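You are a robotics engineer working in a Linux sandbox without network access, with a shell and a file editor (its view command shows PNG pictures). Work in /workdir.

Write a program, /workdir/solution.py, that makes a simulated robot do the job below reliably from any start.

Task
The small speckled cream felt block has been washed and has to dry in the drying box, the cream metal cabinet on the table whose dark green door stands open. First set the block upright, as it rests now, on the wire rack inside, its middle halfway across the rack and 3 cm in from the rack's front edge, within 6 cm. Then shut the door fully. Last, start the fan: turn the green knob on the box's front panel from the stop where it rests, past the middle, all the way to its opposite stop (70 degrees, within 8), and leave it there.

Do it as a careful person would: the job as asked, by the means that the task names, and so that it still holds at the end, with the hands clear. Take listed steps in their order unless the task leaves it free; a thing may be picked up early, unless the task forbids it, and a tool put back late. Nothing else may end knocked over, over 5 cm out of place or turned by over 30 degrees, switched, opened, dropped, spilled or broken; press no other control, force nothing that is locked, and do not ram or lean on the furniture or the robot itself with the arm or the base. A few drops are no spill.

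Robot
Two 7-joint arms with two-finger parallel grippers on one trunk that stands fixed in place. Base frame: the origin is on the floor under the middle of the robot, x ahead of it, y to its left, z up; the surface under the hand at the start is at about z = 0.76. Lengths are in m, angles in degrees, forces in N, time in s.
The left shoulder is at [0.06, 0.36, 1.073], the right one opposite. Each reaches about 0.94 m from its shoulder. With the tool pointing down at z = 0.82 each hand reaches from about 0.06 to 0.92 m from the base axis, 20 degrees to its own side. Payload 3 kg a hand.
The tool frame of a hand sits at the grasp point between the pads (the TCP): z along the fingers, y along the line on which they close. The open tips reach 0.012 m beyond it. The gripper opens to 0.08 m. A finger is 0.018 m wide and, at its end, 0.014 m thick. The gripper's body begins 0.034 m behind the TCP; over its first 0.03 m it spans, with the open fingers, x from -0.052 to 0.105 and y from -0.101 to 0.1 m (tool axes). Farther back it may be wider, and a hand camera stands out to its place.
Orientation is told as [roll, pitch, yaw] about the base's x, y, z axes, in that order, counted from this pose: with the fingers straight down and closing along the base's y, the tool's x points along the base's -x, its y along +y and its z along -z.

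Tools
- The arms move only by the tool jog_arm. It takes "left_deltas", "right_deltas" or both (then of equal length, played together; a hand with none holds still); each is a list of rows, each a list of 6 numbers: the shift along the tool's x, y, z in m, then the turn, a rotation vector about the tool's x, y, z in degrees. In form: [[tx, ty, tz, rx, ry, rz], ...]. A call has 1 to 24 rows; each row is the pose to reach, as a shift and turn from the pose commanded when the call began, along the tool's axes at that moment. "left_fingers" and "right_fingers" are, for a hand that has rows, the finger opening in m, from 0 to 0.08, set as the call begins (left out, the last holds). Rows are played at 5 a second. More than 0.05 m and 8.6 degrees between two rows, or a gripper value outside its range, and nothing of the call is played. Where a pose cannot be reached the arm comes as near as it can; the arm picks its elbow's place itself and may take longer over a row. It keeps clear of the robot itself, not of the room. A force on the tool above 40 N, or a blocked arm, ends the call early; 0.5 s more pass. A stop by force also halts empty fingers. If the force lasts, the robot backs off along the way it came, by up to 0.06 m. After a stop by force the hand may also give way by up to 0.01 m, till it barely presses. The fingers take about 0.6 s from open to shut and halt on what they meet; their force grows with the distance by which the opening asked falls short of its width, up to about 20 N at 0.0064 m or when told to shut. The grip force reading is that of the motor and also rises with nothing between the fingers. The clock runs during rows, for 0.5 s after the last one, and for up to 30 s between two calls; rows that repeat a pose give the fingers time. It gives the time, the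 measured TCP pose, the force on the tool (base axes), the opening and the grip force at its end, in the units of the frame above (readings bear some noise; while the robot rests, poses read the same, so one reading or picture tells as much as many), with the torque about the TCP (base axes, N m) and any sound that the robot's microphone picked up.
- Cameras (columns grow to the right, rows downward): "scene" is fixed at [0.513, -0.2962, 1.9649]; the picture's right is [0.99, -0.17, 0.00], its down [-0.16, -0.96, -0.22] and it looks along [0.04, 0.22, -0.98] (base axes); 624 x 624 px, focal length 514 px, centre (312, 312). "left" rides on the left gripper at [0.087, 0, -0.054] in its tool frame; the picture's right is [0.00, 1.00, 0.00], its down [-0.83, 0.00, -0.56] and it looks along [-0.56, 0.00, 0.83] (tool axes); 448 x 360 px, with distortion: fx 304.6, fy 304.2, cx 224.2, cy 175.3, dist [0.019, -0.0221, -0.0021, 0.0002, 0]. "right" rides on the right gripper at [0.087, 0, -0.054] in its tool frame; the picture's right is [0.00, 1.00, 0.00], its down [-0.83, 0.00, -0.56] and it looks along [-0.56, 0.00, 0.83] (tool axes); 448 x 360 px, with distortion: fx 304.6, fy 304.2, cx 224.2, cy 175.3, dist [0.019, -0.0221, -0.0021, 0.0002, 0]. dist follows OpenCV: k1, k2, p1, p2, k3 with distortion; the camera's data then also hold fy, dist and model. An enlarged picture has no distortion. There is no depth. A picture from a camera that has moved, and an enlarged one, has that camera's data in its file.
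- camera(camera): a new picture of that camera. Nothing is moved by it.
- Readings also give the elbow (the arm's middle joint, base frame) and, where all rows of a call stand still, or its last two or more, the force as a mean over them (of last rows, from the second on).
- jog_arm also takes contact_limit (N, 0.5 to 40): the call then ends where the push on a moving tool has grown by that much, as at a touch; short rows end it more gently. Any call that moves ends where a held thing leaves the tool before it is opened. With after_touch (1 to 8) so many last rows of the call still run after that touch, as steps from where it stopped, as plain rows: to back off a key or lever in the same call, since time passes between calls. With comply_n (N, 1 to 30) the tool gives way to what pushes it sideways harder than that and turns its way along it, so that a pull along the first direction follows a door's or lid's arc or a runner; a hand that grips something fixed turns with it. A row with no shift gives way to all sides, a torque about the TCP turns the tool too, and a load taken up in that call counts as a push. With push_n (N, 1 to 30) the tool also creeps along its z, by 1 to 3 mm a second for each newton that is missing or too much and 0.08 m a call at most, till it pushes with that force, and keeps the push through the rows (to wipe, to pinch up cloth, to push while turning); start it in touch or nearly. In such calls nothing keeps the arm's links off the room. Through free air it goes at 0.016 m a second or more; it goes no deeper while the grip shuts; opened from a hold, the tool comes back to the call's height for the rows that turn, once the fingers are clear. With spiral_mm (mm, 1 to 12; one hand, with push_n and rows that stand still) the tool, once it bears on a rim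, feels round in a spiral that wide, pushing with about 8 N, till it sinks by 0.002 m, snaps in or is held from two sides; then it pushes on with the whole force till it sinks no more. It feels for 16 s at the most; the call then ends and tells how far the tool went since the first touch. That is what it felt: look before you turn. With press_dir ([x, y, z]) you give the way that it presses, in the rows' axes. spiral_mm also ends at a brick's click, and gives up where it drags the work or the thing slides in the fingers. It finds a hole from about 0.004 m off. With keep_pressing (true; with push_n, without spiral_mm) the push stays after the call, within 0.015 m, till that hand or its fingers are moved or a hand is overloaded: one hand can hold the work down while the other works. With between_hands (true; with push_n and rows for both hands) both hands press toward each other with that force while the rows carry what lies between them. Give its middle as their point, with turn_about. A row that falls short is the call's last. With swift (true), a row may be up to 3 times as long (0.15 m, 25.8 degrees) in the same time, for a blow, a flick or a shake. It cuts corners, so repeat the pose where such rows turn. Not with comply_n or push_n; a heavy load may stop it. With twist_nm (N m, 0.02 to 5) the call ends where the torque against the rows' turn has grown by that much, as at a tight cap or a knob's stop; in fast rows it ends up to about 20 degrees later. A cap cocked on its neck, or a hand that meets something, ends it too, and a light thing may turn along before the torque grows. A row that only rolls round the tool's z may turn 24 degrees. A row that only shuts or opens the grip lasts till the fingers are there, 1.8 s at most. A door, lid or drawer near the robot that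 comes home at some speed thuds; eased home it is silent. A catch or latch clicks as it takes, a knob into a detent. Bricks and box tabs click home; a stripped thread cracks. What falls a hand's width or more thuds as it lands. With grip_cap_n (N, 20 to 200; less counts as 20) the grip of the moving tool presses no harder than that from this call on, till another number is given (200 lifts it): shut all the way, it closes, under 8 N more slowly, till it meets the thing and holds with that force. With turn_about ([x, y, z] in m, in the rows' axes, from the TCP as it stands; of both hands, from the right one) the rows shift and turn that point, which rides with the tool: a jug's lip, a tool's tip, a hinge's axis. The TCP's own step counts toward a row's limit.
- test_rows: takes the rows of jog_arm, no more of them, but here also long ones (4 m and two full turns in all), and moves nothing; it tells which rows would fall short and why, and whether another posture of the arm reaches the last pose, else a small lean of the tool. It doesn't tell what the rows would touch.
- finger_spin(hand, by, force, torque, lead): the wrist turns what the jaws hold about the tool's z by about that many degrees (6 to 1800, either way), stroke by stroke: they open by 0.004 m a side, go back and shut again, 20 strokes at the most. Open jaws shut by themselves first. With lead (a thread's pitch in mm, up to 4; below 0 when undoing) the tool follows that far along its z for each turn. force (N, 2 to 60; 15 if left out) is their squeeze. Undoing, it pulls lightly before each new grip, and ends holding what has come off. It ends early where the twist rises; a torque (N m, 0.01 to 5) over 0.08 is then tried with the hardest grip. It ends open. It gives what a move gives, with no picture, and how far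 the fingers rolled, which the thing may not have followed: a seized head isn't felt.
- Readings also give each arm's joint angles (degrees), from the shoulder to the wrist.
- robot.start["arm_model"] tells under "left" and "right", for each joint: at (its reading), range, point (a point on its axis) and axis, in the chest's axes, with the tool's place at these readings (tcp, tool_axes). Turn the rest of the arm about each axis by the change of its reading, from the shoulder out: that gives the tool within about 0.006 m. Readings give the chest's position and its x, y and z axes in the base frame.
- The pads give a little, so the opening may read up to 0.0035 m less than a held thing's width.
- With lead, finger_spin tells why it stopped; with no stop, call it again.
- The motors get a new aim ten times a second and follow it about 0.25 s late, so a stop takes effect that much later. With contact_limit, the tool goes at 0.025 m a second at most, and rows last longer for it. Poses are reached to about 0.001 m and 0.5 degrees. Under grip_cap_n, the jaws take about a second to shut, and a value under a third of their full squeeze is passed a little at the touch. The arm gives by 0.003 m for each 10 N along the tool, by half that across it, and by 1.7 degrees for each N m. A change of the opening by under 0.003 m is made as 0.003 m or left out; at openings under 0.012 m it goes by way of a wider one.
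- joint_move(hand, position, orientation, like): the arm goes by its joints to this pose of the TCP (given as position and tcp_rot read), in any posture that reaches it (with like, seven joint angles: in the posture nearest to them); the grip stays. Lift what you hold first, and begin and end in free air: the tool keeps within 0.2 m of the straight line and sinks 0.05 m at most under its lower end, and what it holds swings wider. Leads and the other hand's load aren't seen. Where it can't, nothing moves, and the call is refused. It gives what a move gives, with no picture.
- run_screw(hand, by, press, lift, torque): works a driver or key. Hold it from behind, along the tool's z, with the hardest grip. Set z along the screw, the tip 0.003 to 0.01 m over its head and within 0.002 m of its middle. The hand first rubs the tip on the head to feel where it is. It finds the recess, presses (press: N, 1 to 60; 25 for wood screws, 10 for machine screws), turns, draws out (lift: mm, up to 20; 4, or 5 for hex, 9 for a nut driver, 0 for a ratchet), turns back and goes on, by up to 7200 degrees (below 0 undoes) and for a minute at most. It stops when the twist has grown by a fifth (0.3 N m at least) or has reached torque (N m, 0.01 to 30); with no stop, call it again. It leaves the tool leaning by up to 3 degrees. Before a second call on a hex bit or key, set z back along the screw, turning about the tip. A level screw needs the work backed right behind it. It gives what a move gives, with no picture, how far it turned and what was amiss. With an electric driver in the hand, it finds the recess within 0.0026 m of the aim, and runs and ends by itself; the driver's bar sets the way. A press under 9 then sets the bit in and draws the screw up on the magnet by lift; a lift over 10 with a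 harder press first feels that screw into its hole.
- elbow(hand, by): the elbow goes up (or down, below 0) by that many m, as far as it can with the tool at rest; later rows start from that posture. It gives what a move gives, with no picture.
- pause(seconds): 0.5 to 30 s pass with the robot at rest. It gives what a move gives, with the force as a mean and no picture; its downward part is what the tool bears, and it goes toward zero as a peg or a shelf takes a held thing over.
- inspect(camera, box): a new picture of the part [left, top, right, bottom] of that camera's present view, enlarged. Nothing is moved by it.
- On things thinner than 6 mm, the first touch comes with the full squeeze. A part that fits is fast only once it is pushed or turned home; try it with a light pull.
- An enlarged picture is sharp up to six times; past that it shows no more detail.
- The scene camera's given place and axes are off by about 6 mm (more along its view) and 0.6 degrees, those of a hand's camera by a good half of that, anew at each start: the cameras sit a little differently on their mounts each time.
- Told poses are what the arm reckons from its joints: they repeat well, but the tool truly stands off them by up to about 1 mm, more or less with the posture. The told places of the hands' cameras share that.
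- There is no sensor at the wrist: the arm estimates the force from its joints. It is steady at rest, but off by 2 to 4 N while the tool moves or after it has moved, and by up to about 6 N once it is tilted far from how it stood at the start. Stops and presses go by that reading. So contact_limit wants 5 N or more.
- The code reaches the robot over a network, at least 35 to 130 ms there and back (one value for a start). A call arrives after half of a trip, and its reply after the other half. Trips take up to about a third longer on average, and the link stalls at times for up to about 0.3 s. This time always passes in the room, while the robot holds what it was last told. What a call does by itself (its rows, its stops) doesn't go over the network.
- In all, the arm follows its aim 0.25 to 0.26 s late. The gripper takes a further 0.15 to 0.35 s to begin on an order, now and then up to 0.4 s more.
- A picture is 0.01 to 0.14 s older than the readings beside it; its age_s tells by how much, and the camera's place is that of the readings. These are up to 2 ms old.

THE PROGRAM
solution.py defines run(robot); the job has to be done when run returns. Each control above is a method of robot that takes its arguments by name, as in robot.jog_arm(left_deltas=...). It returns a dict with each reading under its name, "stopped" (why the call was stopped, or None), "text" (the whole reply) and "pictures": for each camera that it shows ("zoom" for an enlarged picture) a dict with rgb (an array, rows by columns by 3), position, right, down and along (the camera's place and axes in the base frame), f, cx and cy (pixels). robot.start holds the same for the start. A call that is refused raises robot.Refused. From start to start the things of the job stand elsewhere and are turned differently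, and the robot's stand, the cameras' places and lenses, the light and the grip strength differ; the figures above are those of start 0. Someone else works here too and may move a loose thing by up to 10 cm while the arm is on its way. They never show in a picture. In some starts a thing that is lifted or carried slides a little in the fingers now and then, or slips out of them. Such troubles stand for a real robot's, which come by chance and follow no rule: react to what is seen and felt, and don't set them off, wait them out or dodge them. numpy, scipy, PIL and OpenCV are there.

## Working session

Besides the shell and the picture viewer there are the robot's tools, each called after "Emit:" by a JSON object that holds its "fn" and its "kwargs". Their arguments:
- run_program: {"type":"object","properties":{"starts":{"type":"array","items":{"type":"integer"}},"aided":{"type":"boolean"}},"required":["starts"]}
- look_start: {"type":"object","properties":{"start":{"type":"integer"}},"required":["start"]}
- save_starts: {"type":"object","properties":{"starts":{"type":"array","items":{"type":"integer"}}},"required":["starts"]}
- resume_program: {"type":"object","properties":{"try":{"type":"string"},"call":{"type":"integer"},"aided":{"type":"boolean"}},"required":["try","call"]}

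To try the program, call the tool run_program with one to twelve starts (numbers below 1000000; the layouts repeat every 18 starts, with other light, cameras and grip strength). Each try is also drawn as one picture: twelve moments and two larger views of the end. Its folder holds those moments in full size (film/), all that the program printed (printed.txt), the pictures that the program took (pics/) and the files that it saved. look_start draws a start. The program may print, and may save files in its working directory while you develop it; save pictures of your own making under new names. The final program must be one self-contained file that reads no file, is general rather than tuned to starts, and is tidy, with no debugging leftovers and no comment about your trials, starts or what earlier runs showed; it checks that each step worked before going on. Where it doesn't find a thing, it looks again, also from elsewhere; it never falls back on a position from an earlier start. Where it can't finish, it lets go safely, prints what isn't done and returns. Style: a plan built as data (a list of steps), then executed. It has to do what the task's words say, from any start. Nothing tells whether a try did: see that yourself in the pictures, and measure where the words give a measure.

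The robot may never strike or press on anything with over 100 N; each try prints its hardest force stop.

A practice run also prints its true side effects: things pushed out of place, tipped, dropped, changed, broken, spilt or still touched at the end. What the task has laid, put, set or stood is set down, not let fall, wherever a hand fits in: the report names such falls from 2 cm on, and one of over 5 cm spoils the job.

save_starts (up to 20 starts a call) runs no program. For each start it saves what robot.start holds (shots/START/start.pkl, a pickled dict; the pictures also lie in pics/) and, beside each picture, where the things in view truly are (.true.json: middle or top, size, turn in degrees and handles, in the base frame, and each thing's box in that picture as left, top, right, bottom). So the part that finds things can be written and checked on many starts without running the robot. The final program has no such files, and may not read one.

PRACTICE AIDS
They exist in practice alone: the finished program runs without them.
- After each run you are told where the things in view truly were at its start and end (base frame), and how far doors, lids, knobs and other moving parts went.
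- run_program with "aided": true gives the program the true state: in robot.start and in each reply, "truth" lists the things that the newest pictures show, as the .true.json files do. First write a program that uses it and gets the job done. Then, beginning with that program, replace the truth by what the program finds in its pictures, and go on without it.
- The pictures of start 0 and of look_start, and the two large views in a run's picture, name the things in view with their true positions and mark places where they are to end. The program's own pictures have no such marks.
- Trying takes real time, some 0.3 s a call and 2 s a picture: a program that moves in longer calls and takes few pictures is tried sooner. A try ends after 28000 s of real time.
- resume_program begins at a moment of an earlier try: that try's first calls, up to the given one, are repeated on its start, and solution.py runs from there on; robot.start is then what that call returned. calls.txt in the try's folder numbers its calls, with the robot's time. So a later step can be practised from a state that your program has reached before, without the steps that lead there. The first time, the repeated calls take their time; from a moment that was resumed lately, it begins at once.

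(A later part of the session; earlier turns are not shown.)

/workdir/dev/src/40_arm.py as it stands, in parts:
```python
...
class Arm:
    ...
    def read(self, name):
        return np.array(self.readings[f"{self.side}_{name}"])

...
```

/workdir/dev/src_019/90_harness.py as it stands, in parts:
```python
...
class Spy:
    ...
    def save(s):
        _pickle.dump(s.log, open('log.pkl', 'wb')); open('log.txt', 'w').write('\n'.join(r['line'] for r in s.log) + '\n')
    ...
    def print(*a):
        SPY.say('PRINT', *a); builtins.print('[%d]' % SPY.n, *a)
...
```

```bash
cd /workdir && cmp solution.py dev/final_026.py && wc -l solution.py && ls runs | grep 45011 && cat runs/027_start45011/printed.txt && cat runs/027_start45011/calls.txt | cut -c1-260 | tail -60
```

```text
1209 solution.py
027_start45011
Could not turn the knob to its far stop: the last picture does not show it done.
The block is on the rack, the door is shut and the knob is at its far stop.
48 64.6 s jog_arm
49 66.2 s jog_arm
50 67.2 s pause
51 68.4 s jog_arm
52 69.2 s jog_arm
53 70.2 s jog_arm
54 70.2 s camera
55 73.0 s jog_arm
56 75.9 s joint_move
57 79.9 s joint_move
58 80.0 s camera
59 84.4 s joint_move
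60 85.9 s jog_arm
61 88.3 s jog_arm
62 93.7 s jog_arm
63 95.2 s jog_arm
64 98.0 s jog_arm
65 98.7 s jog_arm
66 100.2 s jog_arm
67 101.2 s jog_arm
68 103.2 s joint_move
69 103.2 s camera
70 105.9 s joint_move
71 110.2 s joint_move
72 111.8 s joint_move
73 113.5 s joint_move
74 115.0 s joint_move
75 116.0 s joint_move
76 116.0 s camera
77 117.4 s jog_arm
78 117.4 s camera
79 119.0 s jog_arm
80 120.4 s jog_arm
81 121.5 s jog_arm
82 122.3 s jog_arm
83 123.5 s jog_arm
84 124.4 s jog_arm
85 125.8 s jog_arm
86 127.1 s jog_arm
87 132.3 s jog_arm
88 133.9 s jog_arm
89 134.7 s jog_arm
90 136.1 s jog_arm
91 136.2 s camera
92 137.4 s jog_arm
93 137.4 s camera
94 138.8 s jog_arm
95 140.1 s jog_arm
96 141.8 s jog_arm
97 144.4 s jog_arm
98 146.0 s jog_arm
99 147.3 s jog_arm
100 148.7 s jog_arm
101 150.3 s jog_arm
102 154.9 s jog_arm
103 155.9 s jog_arm
104 156.7 s jog_arm
105 158.1 s jog_arm
106 158.2 s camera
107 159.8 s jog_arm
```

```bash
cd /workdir && cat dev/src/50_job* dev/src/60_plan*
```

```text
# ----------------------------------------------------------------------------------- the job

PARKED = {"left": Pose(np.array([0.42, 0.52, 1.17]), tool_axes(0)),
          "right": Pose(np.array([0.42, -0.36, 1.17]), tool_axes(0))}
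SWEEP = [(side, Pose(np.array([0.5, y, TRAVEL_Z + 0.05]), tool_axes(0, tilt)))
         for side, y in (("right", -0.4), ("right", -0.05), ("left", 0.3)) for tilt in (5, -25)]
CARRY_LIFT = 0.034
KNOB_OPENING = 0.05                 # the fingers pass between the knob and the door's handle

# Places in the box's frame.
SIDE_VIEW = ((-0.10, -0.20, 0.36), 90, 0)
FRONT_VIEW = ((-0.30, -0.17, 0.33), 0, 20)
DOOR_VIEW = ((-0.28, -0.15, 0.36), 30, 0)
TOP_VIEW = ((-0.11, -0.20, 0.35), 0, 6)
RELAY = (-0.40, 0.14)               # both hands reach the block here
LANE_X = -0.37                      # a hand passes the open door's end here
STAGE = (-0.07, -0.21)              # here the block is taken anew, by a hand that fits into the box
TIPPING = (-0.21, -0.21, 0.062)     # here the hand has room to roll a tumbled block over
MOUTH_X, LOAD_Y = -0.045, -0.134
LOAD_HEADING, LOAD_TILT = 15, 39
PUSH_RADIUS, PUSH_HEIGHT = 0.22, 0.225


class Job:
    """The steps of the job and what they have found out so far."""

    def __init__(self, robot):
        readings = dict(robot.start)
        self.left, self.right = Arm(robot, "left", readings), Arm(robot, "right", readings)
        self.eyes = Eyes(robot)
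        self.block = None
        self.failed_headings = []
        self.leaning = False
        self.over_rack = None
        self.knob_way = self.knob_angle = 0

    @property
    def box(self):
        return self.eyes.survey and self.eyes.survey.box

    # What the last pictures have shown.

    def block_in_reach(self):
        centre = self.block.centre
        return self.right.reach(centre) < UPRIGHT_REACH or self.box.local(centre)[1] < RELAY[1] + 0.03

    def block_at_mouth(self):
        x, y, _ = self.box.local(self.block.centre)
        return x > STAGE[0] - 0.04 and -0.24 < y < -0.10

    def block_upright(self):
        return self.block.upright

    def block_placed(self):
        x, y, _ = self.box.local(self.block.centre)
        deeper, aside = x - RACK_GOAL[0], y - RACK_GOAL[1]
        return self.block.upright and deeper > -0.02 and np.hypot(deeper, aside) < 0.035

    def door_shut(self):
        return self.box.door < 2

    def knob_at_far_stop(self):
        return self.knob_way * self.knob_angle > KNOB_STOP - 5

    # Getting about.

    def swing(self, arm, goal, posture=None):
        """Move by the joints, if the hand stays clear of the table and the box on that way."""
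        posture = arm.elbow_up(goal) if posture is None else posture
        if posture is None:
            raise Setback(f"a place is beyond the {arm.side} arm's reach")
        for joints in np.linspace(arm.read("joint angles"), posture, 21)[1:]:
            pose, _ = arm.forward(joints)
            if (np.min(hand_spheres(pose)[:, 2] - HAND[:, 3]) < TABLE_Z + 0.005
                    or self.box and self.box.clearance(pose) < 0.005):
                raise Setback(f"the {arm.side} hand's way is not free")
        arm.swing(goal, posture)

    def set_down(self, arm):
        """Lower the held block till it stands, then let go."""
        if arm.held_width is not None:
            arm.touch(at_height(arm.pose, FOOTINGS[self.box.holds(arm.pose.place)] + 0.011))
        arm.release()

    def withdraw(self, arm):
        """Let go and take the hand up to travel height."""
        if arm.held_width is not None or arm.read("opening") < OPEN - 0.005:
            self.set_down(arm)
        if arm is self.right and self.leaning:
            self.lean_out()
        if arm.pose.place[2] < TRAVEL_Z - 0.02:
            arm.move(arm.overhead(arm.pose), step=0.04)

    def park(self, arm):
        self.withdraw(arm)
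        if np.linalg.norm(arm.pose.place - PARKED[arm.side].place) > 0.02:
            self.swing(arm, PARKED[arm.side])

    def travel(self, arm, goal):
        """Bring the hand over the goal at travel height, with the other arm out of the way."""
        self.park(self.left if arm is self.right else self.right)
        self.withdraw(arm)
        self.swing(arm, arm.overhead(goal))

    # Looking.

    def view_from(self, where):
        self.travel(self.right, self.box.pose(*where))
        return self.eyes.look(self.right)

    def lookouts(self, *views):
        """Ready one camera after another; yields its arm, or None for the scene camera."""
        arms = {"left": self.left, "right": self.right}
        for arm in arms.values():
            self.withdraw(arm)
            if self.block and np.linalg.norm((arm.pose.place - self.block.centre)[:2]) < 0.15:
                yield arm
        self.park(self.left)
        yield None
        self.park(self.right)
        yield None
        for side, pose in [("right", self.box.pose(*where)) for where in views] + SWEEP:
            self.travel(arms[side], pose)
            yield arms[side]
        yield None

    def find_box(self):
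        for arm in self.lookouts():
            if self.eyes.spot_box(arm) and self.right.elbow_up(self.box.pose(*FRONT_VIEW)) is not None:
                views = [self.view_from(where) for where in (SIDE_VIEW, FRONT_VIEW, DOOR_VIEW)]
                if self.eyes.measure_box(views, 0.03, doubt=10, least=100):
                    return
            self.eyes.survey = None
        raise Setback("the drying box is not to be seen")

    def find_block(self):
        for arm in self.lookouts(FRONT_VIEW, DOOR_VIEW):
            seen = self.eyes.find_block(arm, self.block)
            if seen:
                self.block = seen
                return
        raise Setback("the felt block is not to be seen")

    def see_block(self, arm):
        """Look at the block with the hand's camera and tell how far it is from where it was."""
        seen = self.eyes.find_block(arm, self.block)
        if seen is None:
            raise Setback("the block is no longer where it was")
        moved = np.linalg.norm(seen.centre - self.block.centre)
        self.block = seen
        return moved

    # Carrying the block with the fingers down.

    def upright_grasp(self, arm):
        """The best heading and pose for taking the block from above, and its width in that grip."""
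        options = []
        for quarter, skew in product(range(4), (0, -12, 12, -24, 24)):
            heading = wrap(self.block.yaw + 90 * quarter + skew)
            width = self.block.size[1 - quarter % 2]
            pose = Pose(self.block.centre + 0.003 * UP, tool_axes(heading))
            gap = min(self.box.clearance(shifted(pose, UP * z)) for z in (0, 0.08, 0.16))
            if gap > 0.008 and -150 < arm.sign * (arm.bearing(pose.place) - heading) < 105:
                cost = (abs(wrap(heading - self.box.yaw)) / 90 + abs(skew) / 8 + 100 * max(0, 0.035 - gap)
                        + 50 * abs(width - BLOCK_SIZE[1]) + 3 * (width == BLOCK_SIZE[2])
                        + 2 * sum(abs(wrap(heading - failed, 180)) < 45 for failed in self.failed_headings))
                options.append((cost, heading, pose, width))
        if not options:
            raise Setback("there is no room for the hand at the block")
        return min(options, key=lambda option: option[0])[1:]

    def close_on_block(self, arm, width):
        opening = arm.set_fingers(0.0)
        least, most = (width, width) if self.block.upright else (min(BLOCK_SIZE), max(BLOCK_SIZE))
        if not least - 0.006 < opening < most + 0.003:
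            arm.release()
            raise Setback("the fingers have not closed on the block")
        arm.held_width = opening
        self.eyes.learn_top_face()

    def take_from_above(self, arm):
        self.travel(arm, self.upright_grasp(arm)[1])
        for height in (0.18, 0.05, 0.05, 0.05):
            goal = shifted(self.upright_grasp(arm)[1], height * UP)
            if min(self.box.clearance(pose) for pose in between(arm.pose, goal, 0.02, 7)) < 0.008:
                self.travel(arm, goal)
            arm.move(goal, step=0.04)
            if self.see_block(arm) < 0.006 and height < 0.1:
                break
        heading, grasp, width = self.upright_grasp(arm)
        if np.linalg.norm(turn_between(arm.pose.axes, grasp.axes)) > 20:
            raise Setback("the block has been turned")
        arm.move(shifted(grasp, 0.04 * UP))
        if arm.touch(grasp):
            self.failed_headings.append(heading)
            raise Setback("a finger has landed on something")
        self.close_on_block(arm, width)

    def carry(self, arm, route):
        """Take the block, carry it low along a route of (x, y, heading) and set it down."""
        self.take_from_above(arm)
        arm.move(shifted(arm.pose, CARRY_LIFT * UP), step=0.012)
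        height = arm.pose.place[2] - TABLE_Z
        for x, y, heading in route:
            for part in between(arm.pose, self.box.pose((x, y, height), heading), 0.12, 32):
                self.block = self.block._replace(centre=np.r_[part.place[:2], self.block.centre[2]])
                arm.move(part, step=0.025)
        self.set_down(arm)
        arm.move(shifted(arm.pose, 0.09 * UP))
        self.see_block(arm)

    def relay_block(self):
        x, y, _ = self.box.local(self.block.centre)
        self.carry(self.left, [(min(x, LANE_X), y, 0), (*RELAY, 0)])

    def stage_block(self):
        x, y, _ = self.box.local(self.block.centre)
        route = [(*STAGE, LOAD_HEADING)]
        if y > -0.13:
            route.insert(0, (LANE_X if y > 0 else min(x, STAGE[0]), STAGE[1], 0))
        if y > 0.05:
            route.insert(0, (LANE_X, min(y, 0.2), 0))
        self.carry(self.right, route)

    # Loading the block with a leaning hand.

    def leaning_pose(self, x, y, z):
        return self.box.pose((x, y, z), LOAD_HEADING, LOAD_TILT, 180)

    def under_hand(self):
        """The block as it should rest once it has left the leaning hand."""
        heading = self.box.yaw + LOAD_HEADING
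        centre = self.right.pose.place + 0.008 * spin("z", heading)[:, 0]
        centre[2] = FOOTINGS[self.box.holds(centre)] + BLOCK_SIZE[2] / 2
        return Block(centre, heading, BLOCK_SIZE, True)

    def gate(self):
        return self.box.pose((-0.175, -0.21, TRAVEL_Z - TABLE_Z), -20, 0, 180)

    def loading_posture(self, way):
        """The posture at the start of a way from which the arm can follow it to its end, or None."""
        twist = -35 - 0.8 * (self.box.yaw + LOAD_HEADING - self.right.bearing(way[-1].place))
        posture = self.right.solve(way[-1], [0, 60, 20, 70, twist, 5, -170 - twist], keep=[4])
        for a, b in zip(way[::-1], way[-2::-1]):
            for pose in between(a, b, 0.04, 10):
                if posture is not None:
                    posture = self.right.solve(pose, posture, keep=range(7))
        return posture

    def lean_in(self):
        """Bring the leaning hand before the box, in a posture that reaches the rack with some to spare."""
        entry = self.leaning_pose(STAGE[0] - 0.058, STAGE[1] - 0.012, 0.08)
        height = RACK_HEIGHT + 0.03
        for x in RACK_GOAL[0] - np.array([0.008, 0.013, 0.018, 0.022]):
            self.over_rack = self.leaning_pose(x, LOAD_Y, height)
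            posture = self.loading_posture([entry, self.leaning_pose(MOUTH_X, LOAD_Y, height), self.over_rack])
            farthest = self.loading_posture([self.leaning_pose(x + 0.006, LOAD_Y, RACK_HEIGHT + 0.011)])
            if posture is not None and farthest is not None:
                self.travel(self.right, self.gate())
                self.swing(self.right, entry, posture)
                self.leaning = True
                return
        raise Setback("the rack is beyond the arm's reach")

    def lean_out(self):
        x, y, z = self.box.local(self.right.pose.place)
        way = [self.leaning_pose(STAGE[0] - 0.058, STAGE[1] - 0.012, 0.09)]
        if x > MOUTH_X:
            way.insert(0, self.leaning_pose(MOUTH_X - 0.01, y, 0.074))
        self.right.move(*way, step=0.02)
        self.leaning = False
        self.swing(self.right, self.gate())

    def leaning_grasp(self):
        """The leaning hand's pose for taking the block, and its width in that grip."""
        offset = wrap(self.block.yaw - self.box.yaw - LOAD_HEADING, 90)
        heading = self.box.yaw + LOAD_HEADING + np.clip(offset, -12, 12)
        place = self.block.centre + 0.004 * UP - 0.008 * spin("z", heading)[:, 0]
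        across = abs(wrap(self.block.yaw - heading, 180)) > 45
        return Pose(place, tool_axes(heading, LOAD_TILT, 180)), self.block.size[0 if across else 1]

    def over_block(self):
        """A pose short of the leaning grasp, low enough for the box, with the block in view."""
        pose = backed(self.leaning_grasp()[0], 0.055)
        return at_height(pose, min(pose.place[2], TABLE_Z + 0.075))

    def aim_at_block(self):
        """Look at the block with the leaning hand till two looks agree."""
        arm = self.right
        if not self.leaning:
            self.lean_in()
        self.set_down(arm)
        for _ in range(4):
            arm.move(self.over_block(), step=0.02)
            moved = self.see_block(arm)
            if not self.block_at_mouth():
                raise Setback("the block no longer lies in front of the box")
            if moved < 0.008:
                return
        raise Setback("the block does not stay where it is")

    def take_leaning(self):
        grasp, width = self.leaning_grasp()
        self.right.move(self.over_block())
        if self.right.touch(grasp):
            raise Setback("a finger has landed on something")
        self.close_on_block(self.right, width)

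    def tip_block_upright(self):
        """Roll a block that has tumbled back from the sill forward by a quarter turn."""
        arm = self.right
        self.take_leaning()
        x, y, z = self.box.local(arm.pose.place) + (-0.015, 0, 0.012)
        arm.move(self.leaning_pose(x, y, z), self.leaning_pose(min(x, STAGE[0]), y, max(z, TIPPING[2])), step=0.02)
        self.leaning = False
        tilt = -30 if self.block.size == BLOCK_SIZE else -15
        arm.move(self.box.pose(TIPPING, LOAD_HEADING, tilt, 180), turn=5)
        self.set_down(arm)
        self.block = self.under_hand()
        self.stage_block()
        self.aim_at_block()

    def load_block(self):
        arm = self.right
        self.take_leaning()
        lifted = shifted(arm.pose, 0.012 * UP)
        if self.box.holds(self.block.centre):
            mouth = lifted
        else:
            mouth = self.leaning_pose(MOUTH_X, LOAD_Y, self.over_rack.place[2] - TABLE_Z)
            lifted = Pose(lifted.place + (mouth.place - lifted.place) * (0.7, 0.7, 0), lifted.axes)
        try:
            arm.move(lifted, mouth, step=0.02)
            if self.eyes.held_block_foot(arm) < TABLE_Z + RACK_HEIGHT + 0.004:
                self.set_down(arm)
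                raise Setback("the block has slid in the fingers")
            if arm.touch(self.over_rack, step=0.02):
                arm.move(shifted(arm.pose, 0.005 * UP), shifted(mouth, 0.005 * UP), step=0.012)
                self.set_down(arm)
                raise Setback("the block has met something on its way in")
            self.set_down(arm)
        finally:
            self.block = self.under_hand()
        self.aim_at_block()

    # The door.

    def pusher(self, angle, gap=0.0, height=PUSH_HEIGHT):
        """The shut fingers' pose at the door's top rail, for a door open by this angle."""
        tilt = 40 * np.clip(1 - angle / 88, 0, 1)
        tip = 0.009 * np.cos(np.radians(tilt)) + 0.012 * np.sin(np.radians(tilt))
        return self.box.pose(door_axes(angle) @ (PUSH_RADIUS, tip + gap, height), -angle, tilt)

    def shut_door(self):
        arm = self.right
        angle = self.eyes.door_angle(self.view_from(DOOR_VIEW))
        if angle < 45:
            angle = self.eyes.door_angle(self.view_from(TOP_VIEW))
        self.travel(arm, self.pusher(angle, 0.03))
        arm.move(self.pusher(angle, 0.03, 0.27), fingers=0.0)
        try:
            if arm.touch(self.pusher(angle, 0.03), step=0.02):
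                raise Setback("the hand has landed on the door")
            if angle > 6:
                arm.move(*[self.pusher(a) for a in np.r_[np.arange(angle, 20, -4), 20:6:-2.5, 6] if a <= angle])
            arm.move(self.pusher(3), step=0.003)
            touched = arm.touch(self.pusher(0, -0.008), force=6, step=0.0015)
            gap = self.box.local(self.pusher(0).place)[0] - self.box.local(arm.pose.place)[0]
        finally:
            arm.move(shifted(arm.pose, 0.03 * np.cross(UP, arm.pose.axes[:, 1])))
        arm.move(self.pusher(0, 0.05, 0.28), fingers=OPEN)
        if not touched or gap > 0.007:
            raise Setback("the door has not come home")
        self.eyes.door_angle(self.view_from(TOP_VIEW))

    # The knob.

    def at_knob(self, distance, roll=0):
        """A level hand on the knob's axis, this far short of gripping it."""
        return self.box.pose((KNOB_FACE_X - 0.003 - distance, KNOB_Y, KNOB_Z), 0, 89.5, 180 + roll)

    def knob_posture(self, pose):
        """Elbow out if that keeps it on the robot's side of the box's end, else elbow in."""
        posture = self.right.solve(pose, [-25, 45, 10, 100, 150, 55, 0], keep=[2])
        if posture is None or self.box.local(self.right.forward(posture)[1])[1] < KNOB_Y + 0.03:
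            posture = self.right.solve(pose, [55, 70, -55, 100, -155, 50, 45], keep=[2])
        if posture is None:
            raise Setback("the knob is beyond the arm's reach")
        return posture

    def face_knob(self):
        """Turn the wrist over high above the table, then come down level in short stages."""
        arm, goal = self.right, self.at_knob(0.11)
        low = self.knob_posture(goal)
        self.travel(arm, self.box.pose((-0.25, -0.22, 0.36), 0, 20))
        high = low + (arm.read("joint angles") - low) * np.array([0.75] * 4 + [0] * 3)
        self.swing(arm, arm.forward(high)[0], high)
        stages = between(arm.pose, goal, 0.09, 30)
        for pose, seed in zip(stages, np.linspace(high, low, len(stages) + 1)[1:]):
            posture = arm.solve(pose, seed, keep=[2])
            if posture is None:
                raise Setback("the way down to the knob is beyond the arm's reach")
            self.swing(arm, pose, posture)
        if not self.eyes.measure_box([self.eyes.look(arm)], 0.018):
            raise Setback("the front panel cannot be made out")

    def read_knob(self):
        self.right.move(self.at_knob(0.05), fingers=OPEN)
        self.knob_angle = self.eyes.knob_angle(self.eyes.look(self.right))
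        self.knob_way = self.knob_way or -np.sign(self.knob_angle)

    def twist_knob(self, sweep, pace):
        """Grip the knob and turn it on by sweep, at pace degrees a row, or till it meets its stop."""
        arm, roll = self.right, self.knob_way * sweep / 2
        arm.move(self.at_knob(0.02, -roll), fingers=KNOB_OPENING)
        if arm.touch(self.at_knob(0, -roll)):
            raise Setback("the hand has met something at the knob")
        try:
            if abs(arm.set_fingers(0.0) - KNOB_WIDTH) > 0.005:
                raise Setback("the fingers have not closed on the knob")
            arm.follow(self.at_knob(0, roll), turn=pace, twist_nm=0.4)
        finally:
            arm.set_fingers(KNOB_OPENING)

    def turn_knob(self):
        """Turn most of the way in one grip, then slowly into the stop in another."""
        self.read_knob()
        remaining = KNOB_STOP - self.knob_way * self.knob_angle
        if remaining > 30:
            self.twist_knob(remaining - 18, 2.5)
            remaining = 18
        self.twist_knob(remaining + 10, 1.25)
        self.right.move(backed(self.right.pose, 0.02))
        self.read_knob()

    def leave_knob(self):
        self.right.move(self.at_knob(0.12))

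    def let_go(self):
        """Put down whatever is held and open the hands, as far as that can be done."""
        for arm in (self.right, self.left):
            try:
                self.set_down(arm)
                arm.touch(backed(arm.pose, 0.025))
            except (Setback, arm.robot.Refused):
                arm.set_fingers(OPEN)


# ---------------------------------------------------------------------------------- the plan

# An action raises Setback where it fails. A step with a goal is left out if that holds already,
# and has worked only if it holds afterwards. After a setback the plan goes on at "back_to".
Step = namedtuple("Step", "name action goal back_to tries")

PLAN = [
    Step("find the drying box", Job.find_box, None, "find the drying box", 3),
    Step("find the block", Job.find_block, None, "find the block", 3),
    Step("pass the block to the right arm", Job.relay_block, Job.block_in_reach, "find the block", 8),
    Step("bring the block to the box", Job.stage_block, Job.block_at_mouth, "find the block", 10),
    Step("aim at the block", Job.aim_at_block, None, "find the block", 5),
    Step("stand the block upright", Job.tip_block_upright, Job.block_upright, "find the block", 6),
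    Step("set the block on the rack", Job.load_block, Job.block_placed, "aim at the block", 10),
    Step("shut the door", Job.shut_door, Job.door_shut, "shut the door", 3),
    Step("face the knob", Job.face_knob, None, "face the knob", 2),
    Step("turn the knob to its far stop", Job.turn_knob, Job.knob_at_far_stop, "turn the knob to its far stop", 4),
    Step("take the hand clear", Job.leave_knob, None, "take the hand clear", 2),
]
MOST_COLLISIONS = 2


def perform(step, job):
    if step.goal and step.goal(job):
        return
    step.action(job)
    if step.goal and not step.goal(job):
        raise Setback("the last picture does not show it done")


def run(robot):
    job = Job(robot)
    names = [step.name for step in PLAN]
    setbacks = dict.fromkeys(names, 0)
    index = collisions = 0
    while index < len(PLAN):
        step = PLAN[index]
        try:
            perform(step, job)
            index += 1
        except (Setback, robot.Refused) as reason:
            print(f"Could not {step.name}: {reason}.")
            setbacks[step.name] += 1
            collisions += isinstance(reason, Collision)
            if setbacks[step.name] >= step.tries or collisions >= MOST_COLLISIONS:
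                job.let_go()
                print("Not done: " + "; ".join(names[index:]) + ".")
                return
            index = names.index(step.back_to)
    print("The block is on the rack, the door is shut and the knob is at its far stop.")
```

```bash
cd /workdir && cat dev/src/40_arm* ; ls runs/027_start45011 runs/027_start45011/pics runs/027_start45011/film
```

```text
# -------------------------------------------------------------------------------------- arms

class Arm:
    """One arm with its hand and camera. A move that falls short or loses the block raises Setback."""

    def __init__(self, robot, side, readings):
        self.robot, self.side, self.readings = robot, side, readings
        self.sign = 1 if side == "right" else -1
        self.held_width = None
        model, chest = robot.start["arm_model"][side], np.array(robot.start["chest position"])
        self.model_joints = np.array(model["at"])
        self.limits = np.array(model["range"]).T
        self.pivots = chest + model["point"]
        self.shafts = np.array([a / np.linalg.norm(a) for a in np.array(model["axis"])])
        self.model_tool = Pose(chest + model["tcp"], np.array(model["tool_axes"]).T)
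        self.shoulder = self.pivots[1]

    def read(self, name):
        return np.array(self.readings[f"{self.side}_{name}"])

    @property
    def pose(self):
        return Pose(self.read("position"), spin("xyz", self.read("tcp_rot")) @ FINGERS_DOWN)

    def forward(self, joints):
        """The tool's pose and the elbow's place at these joint angles."""
        turns = Rotation.from_rotvec(self.shafts * (joints - self.model_joints)[:, None], degrees=True)
        axes, shift, places = np.eye(3), np.zeros(3), []
        for pivot, turn in zip(self.pivots, turns.as_matrix()):
            places.append(axes @ pivot + shift)
            axes = axes @ turn
            shift = places[-1] - axes @ pivot
        return Pose(axes @ self.model_tool.place + shift, axes @ self.model_tool.axes), places[3]

    def solve(self, pose, seed, keep):
        """Joint angles that reach the pose, with the joints in keep near the seed, or None."""
        low, high = self.limits
        seed = np.clip(seed, low + 2, high - 2)

        def misfit(joints):
            tool, _ = self.forward(joints)
            near_limit = np.maximum(0, 8 - np.minimum(joints - low, high - joints))
            return np.r_[300 * (tool.place - pose.place), 1.7 * turn_between(pose.axes, tool.axes),
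                         0.02 * near_limit, 0.004 * (joints - seed)[list(keep)]]

        fit = least_squares(misfit, seed, bounds=(low + 1, high - 1), max_nfev=60)
        return fit.x if np.linalg.norm(fit.fun[:6]) < 0.5 else None

    def bearing(self, place):
        offset = place - self.shoulder
        return np.degrees(np.arctan2(offset[1], offset[0]))

    def reach(self, place):
        return np.linalg.norm((place - self.shoulder)[:2])

    def overhead(self, pose):
        """The pose raised to travel height and, if need be, drawn in to where the arm reaches there."""
        excess = max(0, self.reach(pose.place) - UPRIGHT_REACH)
        pose = shifted(pose, -excess * spin("z", self.bearing(pose.place))[:, 0])
        return at_height(pose, max(TRAVEL_Z, pose.place[2]))

    def elbow_up(self, pose):
        """The plain posture for a pose with the fingers more or less down, or None."""
        bearing = self.bearing(pose.place)
        wrist = wrap(self.sign * (bearing - heading_of(pose.axes)) + 45) - 45
        return self.solve(pose, [self.sign * bearing, 25, 0, 105, 0, 50, wrist], keep=[2])

    def jog(self, rows, fingers=None, **options):
        """Play rows and tell whether they ran to their end."""
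        if fingers is not None:
            options[f"{self.side}_fingers"] = float(fingers)
        options[f"{self.side}_deltas"] = np.asarray(rows, float).tolist()
        self.readings.update(self.robot.jog_arm(**options))
        stopped = self.readings["stopped"]
        if self.held_width is not None:
            if stopped:
                self.readings.update(self.robot.pause(seconds=0.5))
            if abs(self.read("opening") - self.held_width) > 0.005:
                self.held_width = None
                raise Setback("the block has slipped out of the fingers")
        return not stopped

    def check_arrival(self, goal):
        if (np.linalg.norm(self.pose.place - goal.place) > 0.01
                or np.linalg.norm(turn_between(self.pose.axes, goal.axes)) > 5):
            raise Setback(f"the {self.side} hand has fallen short")

    def follow(self, *goals, step=0.03, turn=7, rows=24, **options):
        """Go along straight lines through the goals; False if the hand was stopped on the way."""
        way = [pose for a, b in zip((self.pose,) + goals, goals) for pose in between(a, b, step, turn)]
        for first in range(0, len(way), rows):
            here, part = self.pose, way[first:first + rows]
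            if not self.jog([np.r_[(pose.place - here.place) @ here.axes, turn_between(here.axes, pose.axes)]
                             for pose in part], **options):
                return False
            self.check_arrival(part[-1])
        return True

    def move(self, *goals, **options):
        if not self.follow(*goals, **options):
            raise Collision(f"the {self.side} hand has met something")

    def touch(self, goal, force=TOUCH_N, step=0.008):
        """Creep toward the goal and tell whether something was touched."""
        return not self.follow(goal, step=step, contact_limit=force)

    def swing(self, goal, posture, attempts=3):
        """Go through free air by the joints. A refused call moves nothing and may be made again."""
        angles = Rotation.from_matrix(goal.axes @ FINGERS_DOWN).as_euler("xyz", degrees=True)
        try:
            self.readings.update(self.robot.joint_move(
                hand=self.side, position=goal.place.tolist(), orientation=angles.tolist(),
                like=posture.tolist()))
        except self.robot.Refused:
            if attempts == 1:
                raise
            self.swing(goal, posture, attempts - 1)
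        if self.readings["stopped"]:
            raise Collision(f"the {self.side} arm has met something")
        self.check_arrival(goal)

    def set_fingers(self, opening):
        self.held_width = None
        self.jog(np.zeros((1, 6)), fingers=opening)
        return self.read("opening")

    def release(self):
        if not any(self.set_fingers(OPEN) > OPEN - 0.005 for _ in range(3)):
            raise Setback(f"the {self.side} hand does not open")


runs/027_start45011:
calls.txt
film
film.png
pics
printed.txt
solution.py

runs/027_start45011/film:
00_0s.png
01_8s.png
02_22s.png
03_33s.png
04_47s.png
05_66s.png
06_80s.png
07_99s.png
08_112s.png
09_126s.png
10_150s.png
11_160s.png

runs/027_start45011/pics:
000_left.json
000_left.png
000_right.json
000_right.png
000_scene.json
000_scene.png
002_scene.json
002_scene.png
004_right.json
004_right.png
007_right.json
007_right.png
009_right.json
009_right.png
010_scene.json
010_scene.png
011_zoom.json
011_zoom.png
012_zoom.json
012_zoom.png
013_zoom.json
013_zoom.png
016_right.json
016_right.png
017_zoom.json
017_zoom.png
020_right.json
020_right.png
042_right.json
042_right.png
049_right.json
049_right.png
056_right.json
056_right.png
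064_right.json
064_right.png
070_right.json
070_right.png
084_right.json
084_right.png
093_right.json
093_right.png
095_right.json
095_right.png
111_right.json
111_right.png
113_right.json
113_right.png
128_right.json
128_right.png
```

```bash
cd /workdir && cat dev/src/90_harness* ; cat dev/build.sh; ls dev
```

```text
# ======================= development harness =======================
import pickle as _pickle, sys as _sys, time as _time
class Spy:
    def __init__(s, robot):
        s.r = robot; s.start = robot.start; s.Refused = robot.Refused; s.T = {}; s.fresh = {}; s.log = []; s.n = 0; s.last = dict(robot.start)
        s.up(robot.start)
    def up(s, o):
        if o.get('truth') is not None and o.get('pictures'):
            s.fresh = {t['name']: t for t in o['truth']}; s.T.update(s.fresh)
    def __getattr__(s, name):
        def call(**kw):
            f = _sys._getframe(1); tags = []
            while f is not None:
                if isinstance(f.f_locals.get('self'), Job): tags.append('%s:%d' % (f.f_code.co_name, f.f_lineno))
                f = f.f_back
            tag = '<'.join(tags[:2])
            s.n += 1
            o = getattr(s.r, name)(**kw); s.up(o)
            rec = dict(n=s.n, tag=tag, call=name, kw={k: v for k, v in kw.items() if 'deltas' not in k}, truth=o.get('truth'))
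            if name in ('jog_arm', 'joint_move'):
                s.last = o
                h = kw.get('hand') or ('left' if 'left_deltas' in kw else 'right')
                extra = [l[:70] for l in o['text'].split('\n') if not l.startswith(('left_', 'right_', 'chest', 'time', 'right joints', 'left joints'))]
                rec.update(hand=h, q=o[h + '_joint angles'], line='%3d %-34s %s t=%.0f %s %s %s F%s op %.4f %s' % (s.n, tag, name[:3], o['time_s'], h[0], np.round(o[h + '_position'], 3), np.round(o[h + '_joint angles']).astype(int), o[h + '_force'], o[h + '_opening'], extra or ''))
            elif name == 'pause':
                s.last = o; rec.update(line='%3d pause op %s %s' % (s.n, o['left_opening'], o['right_opening']))
            else:
                rec.update(line='%3d %-34s %s %s' % (s.n, tag, name, kw), pose={h: (s.last[h + '_position'], s.last[h + '_tcp_rot'], s.last[h + '_opening']) for h in ('left', 'right')})
            s.log.append(rec); s.save()
            return o
        return call
    def say(s, *a):
        s.log.append(dict(n=s.n, call='say', line='      ' + ' '.join(str(x) for x in a)))
    def save(s):
        _pickle.dump(s.log, open('log.pkl', 'wb')); open('log.txt', 'w').write('\n'.join(r['line'] for r in s.log) + '\n')
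def _watch(name, tell):
    inner = getattr(Eyes, name)
    def outer(self, *a, **k):
        r = inner(self, *a, **k); self.robot.say('EYES', name, tell(self, r, self.robot.T)); return r
    setattr(Eyes, name, outer)
def _blk(e, r, T):
    b = e.robot.fresh.get('felt block')
    if r is None: return 'None (truth %s)' % (b and (b['centre'], b['tilt']),)
    return '%s yaw %.0f %s local %s' % (r.centre.round(3), r.yaw, '' if r.upright else r.size, e.survey.box.local(r.centre).round(3)) + ('' if b is None else ' ERR %s %.0f tilt %s' % ((1000 * (r.centre - b['centre'])).round(), wrap(r.yaw - b['yaw'], 180), b['tilt']))
def _box(e, r, T):
    if not e.survey: return str(r)
    d = T.get('drying box door'); n = [int((np.abs(misses(m, e.survey.box, e.survey.mount)) < 1.5).sum()) for m, _ in e.survey.matches[-1:]]
    return '%s %s n%s mount %s' % (r, np.round(e.survey.box, 3).tolist(), n, (e.survey.mount * ([1000] * 3 + [1] * 3)).round(1).tolist()) + ('' if d is None else ' ERR %s' % (np.subtract(e.survey.box, (*d['pivot'][:2], 0, d['now'])) * (1000, 1000, 1, 1)).round(1).tolist())
_watch('find_block', _blk); _watch('spot_box', _box); _watch('measure_box', _box)
_watch('held_block_foot', lambda e, r, T: '%.3f truth %s' % (r, T.get('felt block', {}).get('foot_top_z')))
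_watch('knob_angle', lambda e, r, T: '%.1f truth %s' % (r, T.get('drying box knob', {}).get('now')))
_watch('door_angle', lambda e, r, T: '%.1f truth %s' % (r, T.get('drying box door', {}).get('now')))
_sf = same_face
def same_face(a, b):
    SPY.say('EYES face %.2f' % max(cv2.matchTemplate(a, np.rot90(b[8:-8, 8:-8], q).copy(), cv2.TM_CCOEFF_NORMED).max() for q in (0, 2))); return _sf(a, b)
_run = run
def run(robot):
    global SPY, print
    SPY = Spy(robot); t = _time.process_time()
    import builtins
    def print(*a):
        SPY.say('PRINT', *a); builtins.print('[%d]' % SPY.n, *a)
    try: _run(SPY)
    finally:
        SPY.save(); builtins.print('calls', SPY.n, 'sim time', SPY.last['time_s'], 'cpu %.0f' % (_time.process_time() - t))
#!/bin/bash
cd /workdir/dev/src
case $1 in
truth) cat 10_head.py 30_eyes_truth.py 40_arm.py 50_job.py 60_plan.py 90_harness.py;;
dev) cat 10_head.py 20_view.py 25_box.py 27_block.py 30_eyes.py 40_arm.py 50_job.py 60_plan.py 90_harness.py $2;;
final) cat 10_head.py 20_view.py 25_box.py 27_block.py 30_eyes.py 40_arm.py 50_job.py 60_plan.py;;
esac > /workdir/solution.py
cd /workdir; python3 -c "import solution"
aid1.py
base.py
build.sh
cal.py
chk.py
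coll.py
data.py
doors.pkl
feat.py
final_019.py
final_023.py
final_026.py
kin.py
lab.py
lib1.py
mont.py
r1.py
replay.py
src
src_013
src_019
surveys.pkl
t1.py
t2.py
t3.py
t4.py
t5.py
t6.py
tally.py
v1.py
v10.py
v11.py
v2.py
v3.py
v4.py
v5.py
v6.py
v7.py
v8.py
v9.py
vis.py
x_door.py
x_drop.py
x_flip.py
x_gate.py
x_lost.py
x_views.py
```

```bash
cd /workdir && python3 - <<'E'
from PIL import Image
import json
d='runs/027_start45011/'
ims=[Image.open(d+'pics/%s_right.png'%n).convert('RGB') for n in ('093','095','111','113','128')]
ims+=[Image.open(d+'film/%s.png'%n).convert('RGB').resize((448,360)) for n in ('09_126s',)]
W=Image.new('RGB',(448*3,720))
for i,m in enumerate(ims): W.paste(m,(448*(i%3),360*(i//3)))
W.save('/tmp/m.png')
for n in ('093','095','111','113','128'): print(n, open(d+'pics/%s_right.json'%n).read()[:600])
E
```

```text
093 {"position": [0.618, -0.4013, 0.9275], "right": [0.0016, -1.0, 0.0026], "down": [-0.5678, -0.003, -0.8231], "along": [0.8231, -0.0002, -0.5678], "f": 304.6, "cx": 224.2, "cy": 175.3, "fy": 304.2, "dist": [0.019, -0.0221, -0.0021, 0.0002, 0], "model": "radial", "age_s": 0.04}
095 {"position": [0.6791, -0.4028, 0.9272], "right": [0.0004, -1.0, 0.0008], "down": [-0.5686, -0.0009, -0.8226], "along": [0.8226, -0.0001, -0.5686], "f": 304.6, "cx": 224.2, "cy": 175.3, "fy": 304.2, "dist": [0.019, -0.0221, -0.0021, 0.0002, 0], "model": "radial", "age_s": 0.037}
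111 {"position": [0.6792, -0.4029, 0.9281], "right": [-0.0045, -1.0, -0.0077], "down": [-0.572, 0.0089, -0.8202], "along": [0.8202, 0.0007, -0.572], "f": 304.6, "cx": 224.2, "cy": 175.3, "fy": 304.2, "dist": [0.019, -0.0221, -0.0021, 0.0002, 0], "model": "radial", "age_s": 0.034}
113 {"position": [0.6787, -0.4017, 0.927], "right": [-0.0047, -1.0, 0.0028], "down": [-0.5663, 0.0004, -0.8241], "along": [0.8241, -0.0054, -0.5663], "f": 304.6, "cx": 224.2, "cy": 175.3, "fy": 304.2, "dist": [0.019, -0.0221, -0.0021, 0.0002, 0], "model": "radial", "age_s": 0.039}
128 {"position": [0.679, -0.4029, 0.9281], "right": [-0.0045, -1.0, -0.0041], "down": [-0.57, 0.0059, -0.8216], "along": [0.8216, -0.0013, -0.57], "f": 304.6, "cx": 224.2, "cy": 175.3, "fy": 304.2, "dist": [0.019, -0.0221, -0.0021, 0.0002, 0], "model": "radial", "age_s": 0.032}
```

View /tmp/m.png

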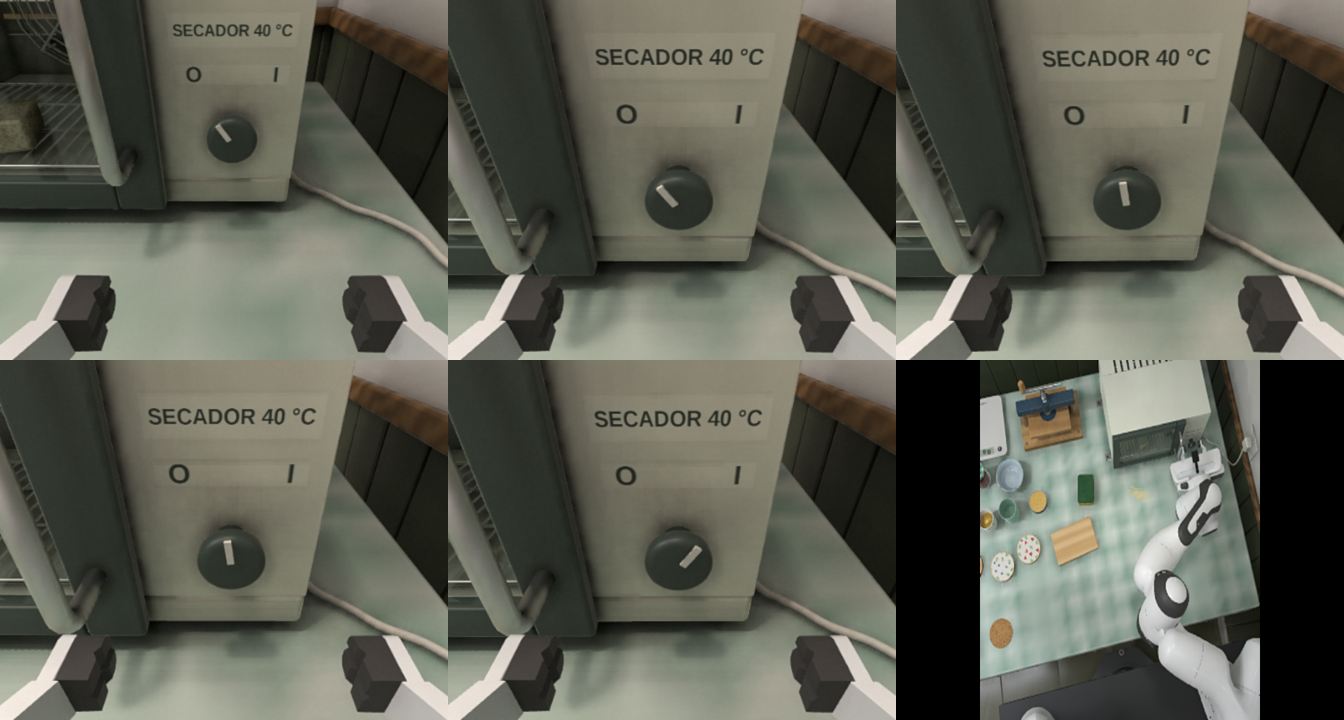

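```bash
cd /workdir && cat dev/x_door.py; cat > dev/x_knob.py <<'E'

def run(robot):
    import builtins
    builtins.print(robot.start["text"][:1500])
E
dev/build.sh dev
```

```text
def _run(robot):
    job = Job(robot); job.find_box(); arm = job.right; angle = 88
    for stop in (60, 30, 12, 7, 5, 4):
        job.travel(arm, job.pusher(angle, 0.03)); arm.move(job.pusher(angle, 0.03, 0.27), fingers=0.0); arm.touch(job.pusher(angle, 0.03), step=0.02)
        arm.move(*[job.pusher(a) for a in np.arange(angle, stop, -2.)], job.pusher(stop), step=0.006)
        arm.move(shifted(arm.pose, 0.03 * np.cross(UP, arm.pose.axes[:, 1]))); arm.move(job.pusher(stop, 0.05, 0.28), fingers=OPEN)
        job.eyes.door_angle(job.view_from(TOP_VIEW)); angle = job.eyes.door_angle(job.view_from(DOOR_VIEW))
    job.shut_door(); job.shut_door()
```

Emit:
{"fn": "run_program", "kwargs": {"starts": [45011], "aided": true}}

```text
start 45011: the program ran to its end; ended at 143 s after 92 calls; force stops 1, the hardest at 40 N; side effects: none; picture: runs/028_start45011/film.png
truly, at the start (base frame, m): felt block middle [0.459, 0.252, 0.774], turned -161.0 degrees; drying box rack top [0.92, -0.22, 0.802], turned -90.0 degrees; drying box door middle [0.652, -0.092, 0.887], turned to 88.0 degrees (shut 0.0, open 110.0); drying box knob middle [0.794, -0.404, 0.84], turned to -35.0 degrees (shut -35.0, open 35.0); wooden plaque middle [0.595, 0.12, 0.768], turned -81.0 degrees; berry coaster middle [0.605, 0.305, 0.767], turned -10.0 degrees; sponge middle [0.75, 0.045, 0.776]; wax tin middle [0.75, 0.245, 0.77], turned -90.0 degrees; mixing cup middle [0.732, 0.358, 0.795], turned -90.0 degrees; blue flower coaster middle [0.57, 0.415, 0.767], turned -50.0 degrees
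truly, at the end (base frame, m): felt block middle [0.86, -0.211, 0.816], turned -165.0 degrees; drying box rack top [0.92, -0.22, 0.802], turned -90.0 degrees; drying box door middle [0.801, -0.226, 0.887], turned to -0.0 degrees (shut 0.0, open 110.0); drying box knob middle [0.794, -0.404, 0.84], turned to 34.3 degrees (shut -35.0, open 35.0); drying box cord middle [0.772, -0.54, 0.791]; drying box plug middle [0.72, -0.598, 0.92], turned -180.0 degrees; cork facing middle [0.37, 0.45, 0.761], turned -90.0 degrees; plain coaster middle [0.595, 0.54, 0.767], turned -90.0 degrees; blue flower coaster middle [0.57, 0.415, 0.767], turned -50.0 degrees; drying box fan middle [1.061, -0.215, 0.895], turned to 86315.4 degrees (shut 0.0, open 360.0)
truly, parts that move: drying box door turns from 0 (shut) to 110 (open) degrees: 88 at the start, -0 to 88 on the way, -0 at the end; drying box knob turns from -35 (shut) to 35 (open) degrees: -35 at the start, -35 to 34.3 on the way, 34.3 at the end; drying box fan turns from 0 (shut) to 360 (open) degrees: 0 at the start, 0 to 86315.4 on the way, 86315.4 at the end; press plate slides from 0 (shut) to 14 (open) mm: -0 at the start, -0 to -0 on the way, -0 at the end; press ram slides from 0 (shut) to 36 (open) mm: 0 at the start, 0 to 0 on the way, 0 at the end; press screw turns from 0 (shut) to 1620 (open) degrees: 0 at the start, 0 to 0 on the way, 0 at the end
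[92] The block is on the rack, the door is shut and the knob is at its far stop.
calls 92 sim time 143.0 cpu 5
```

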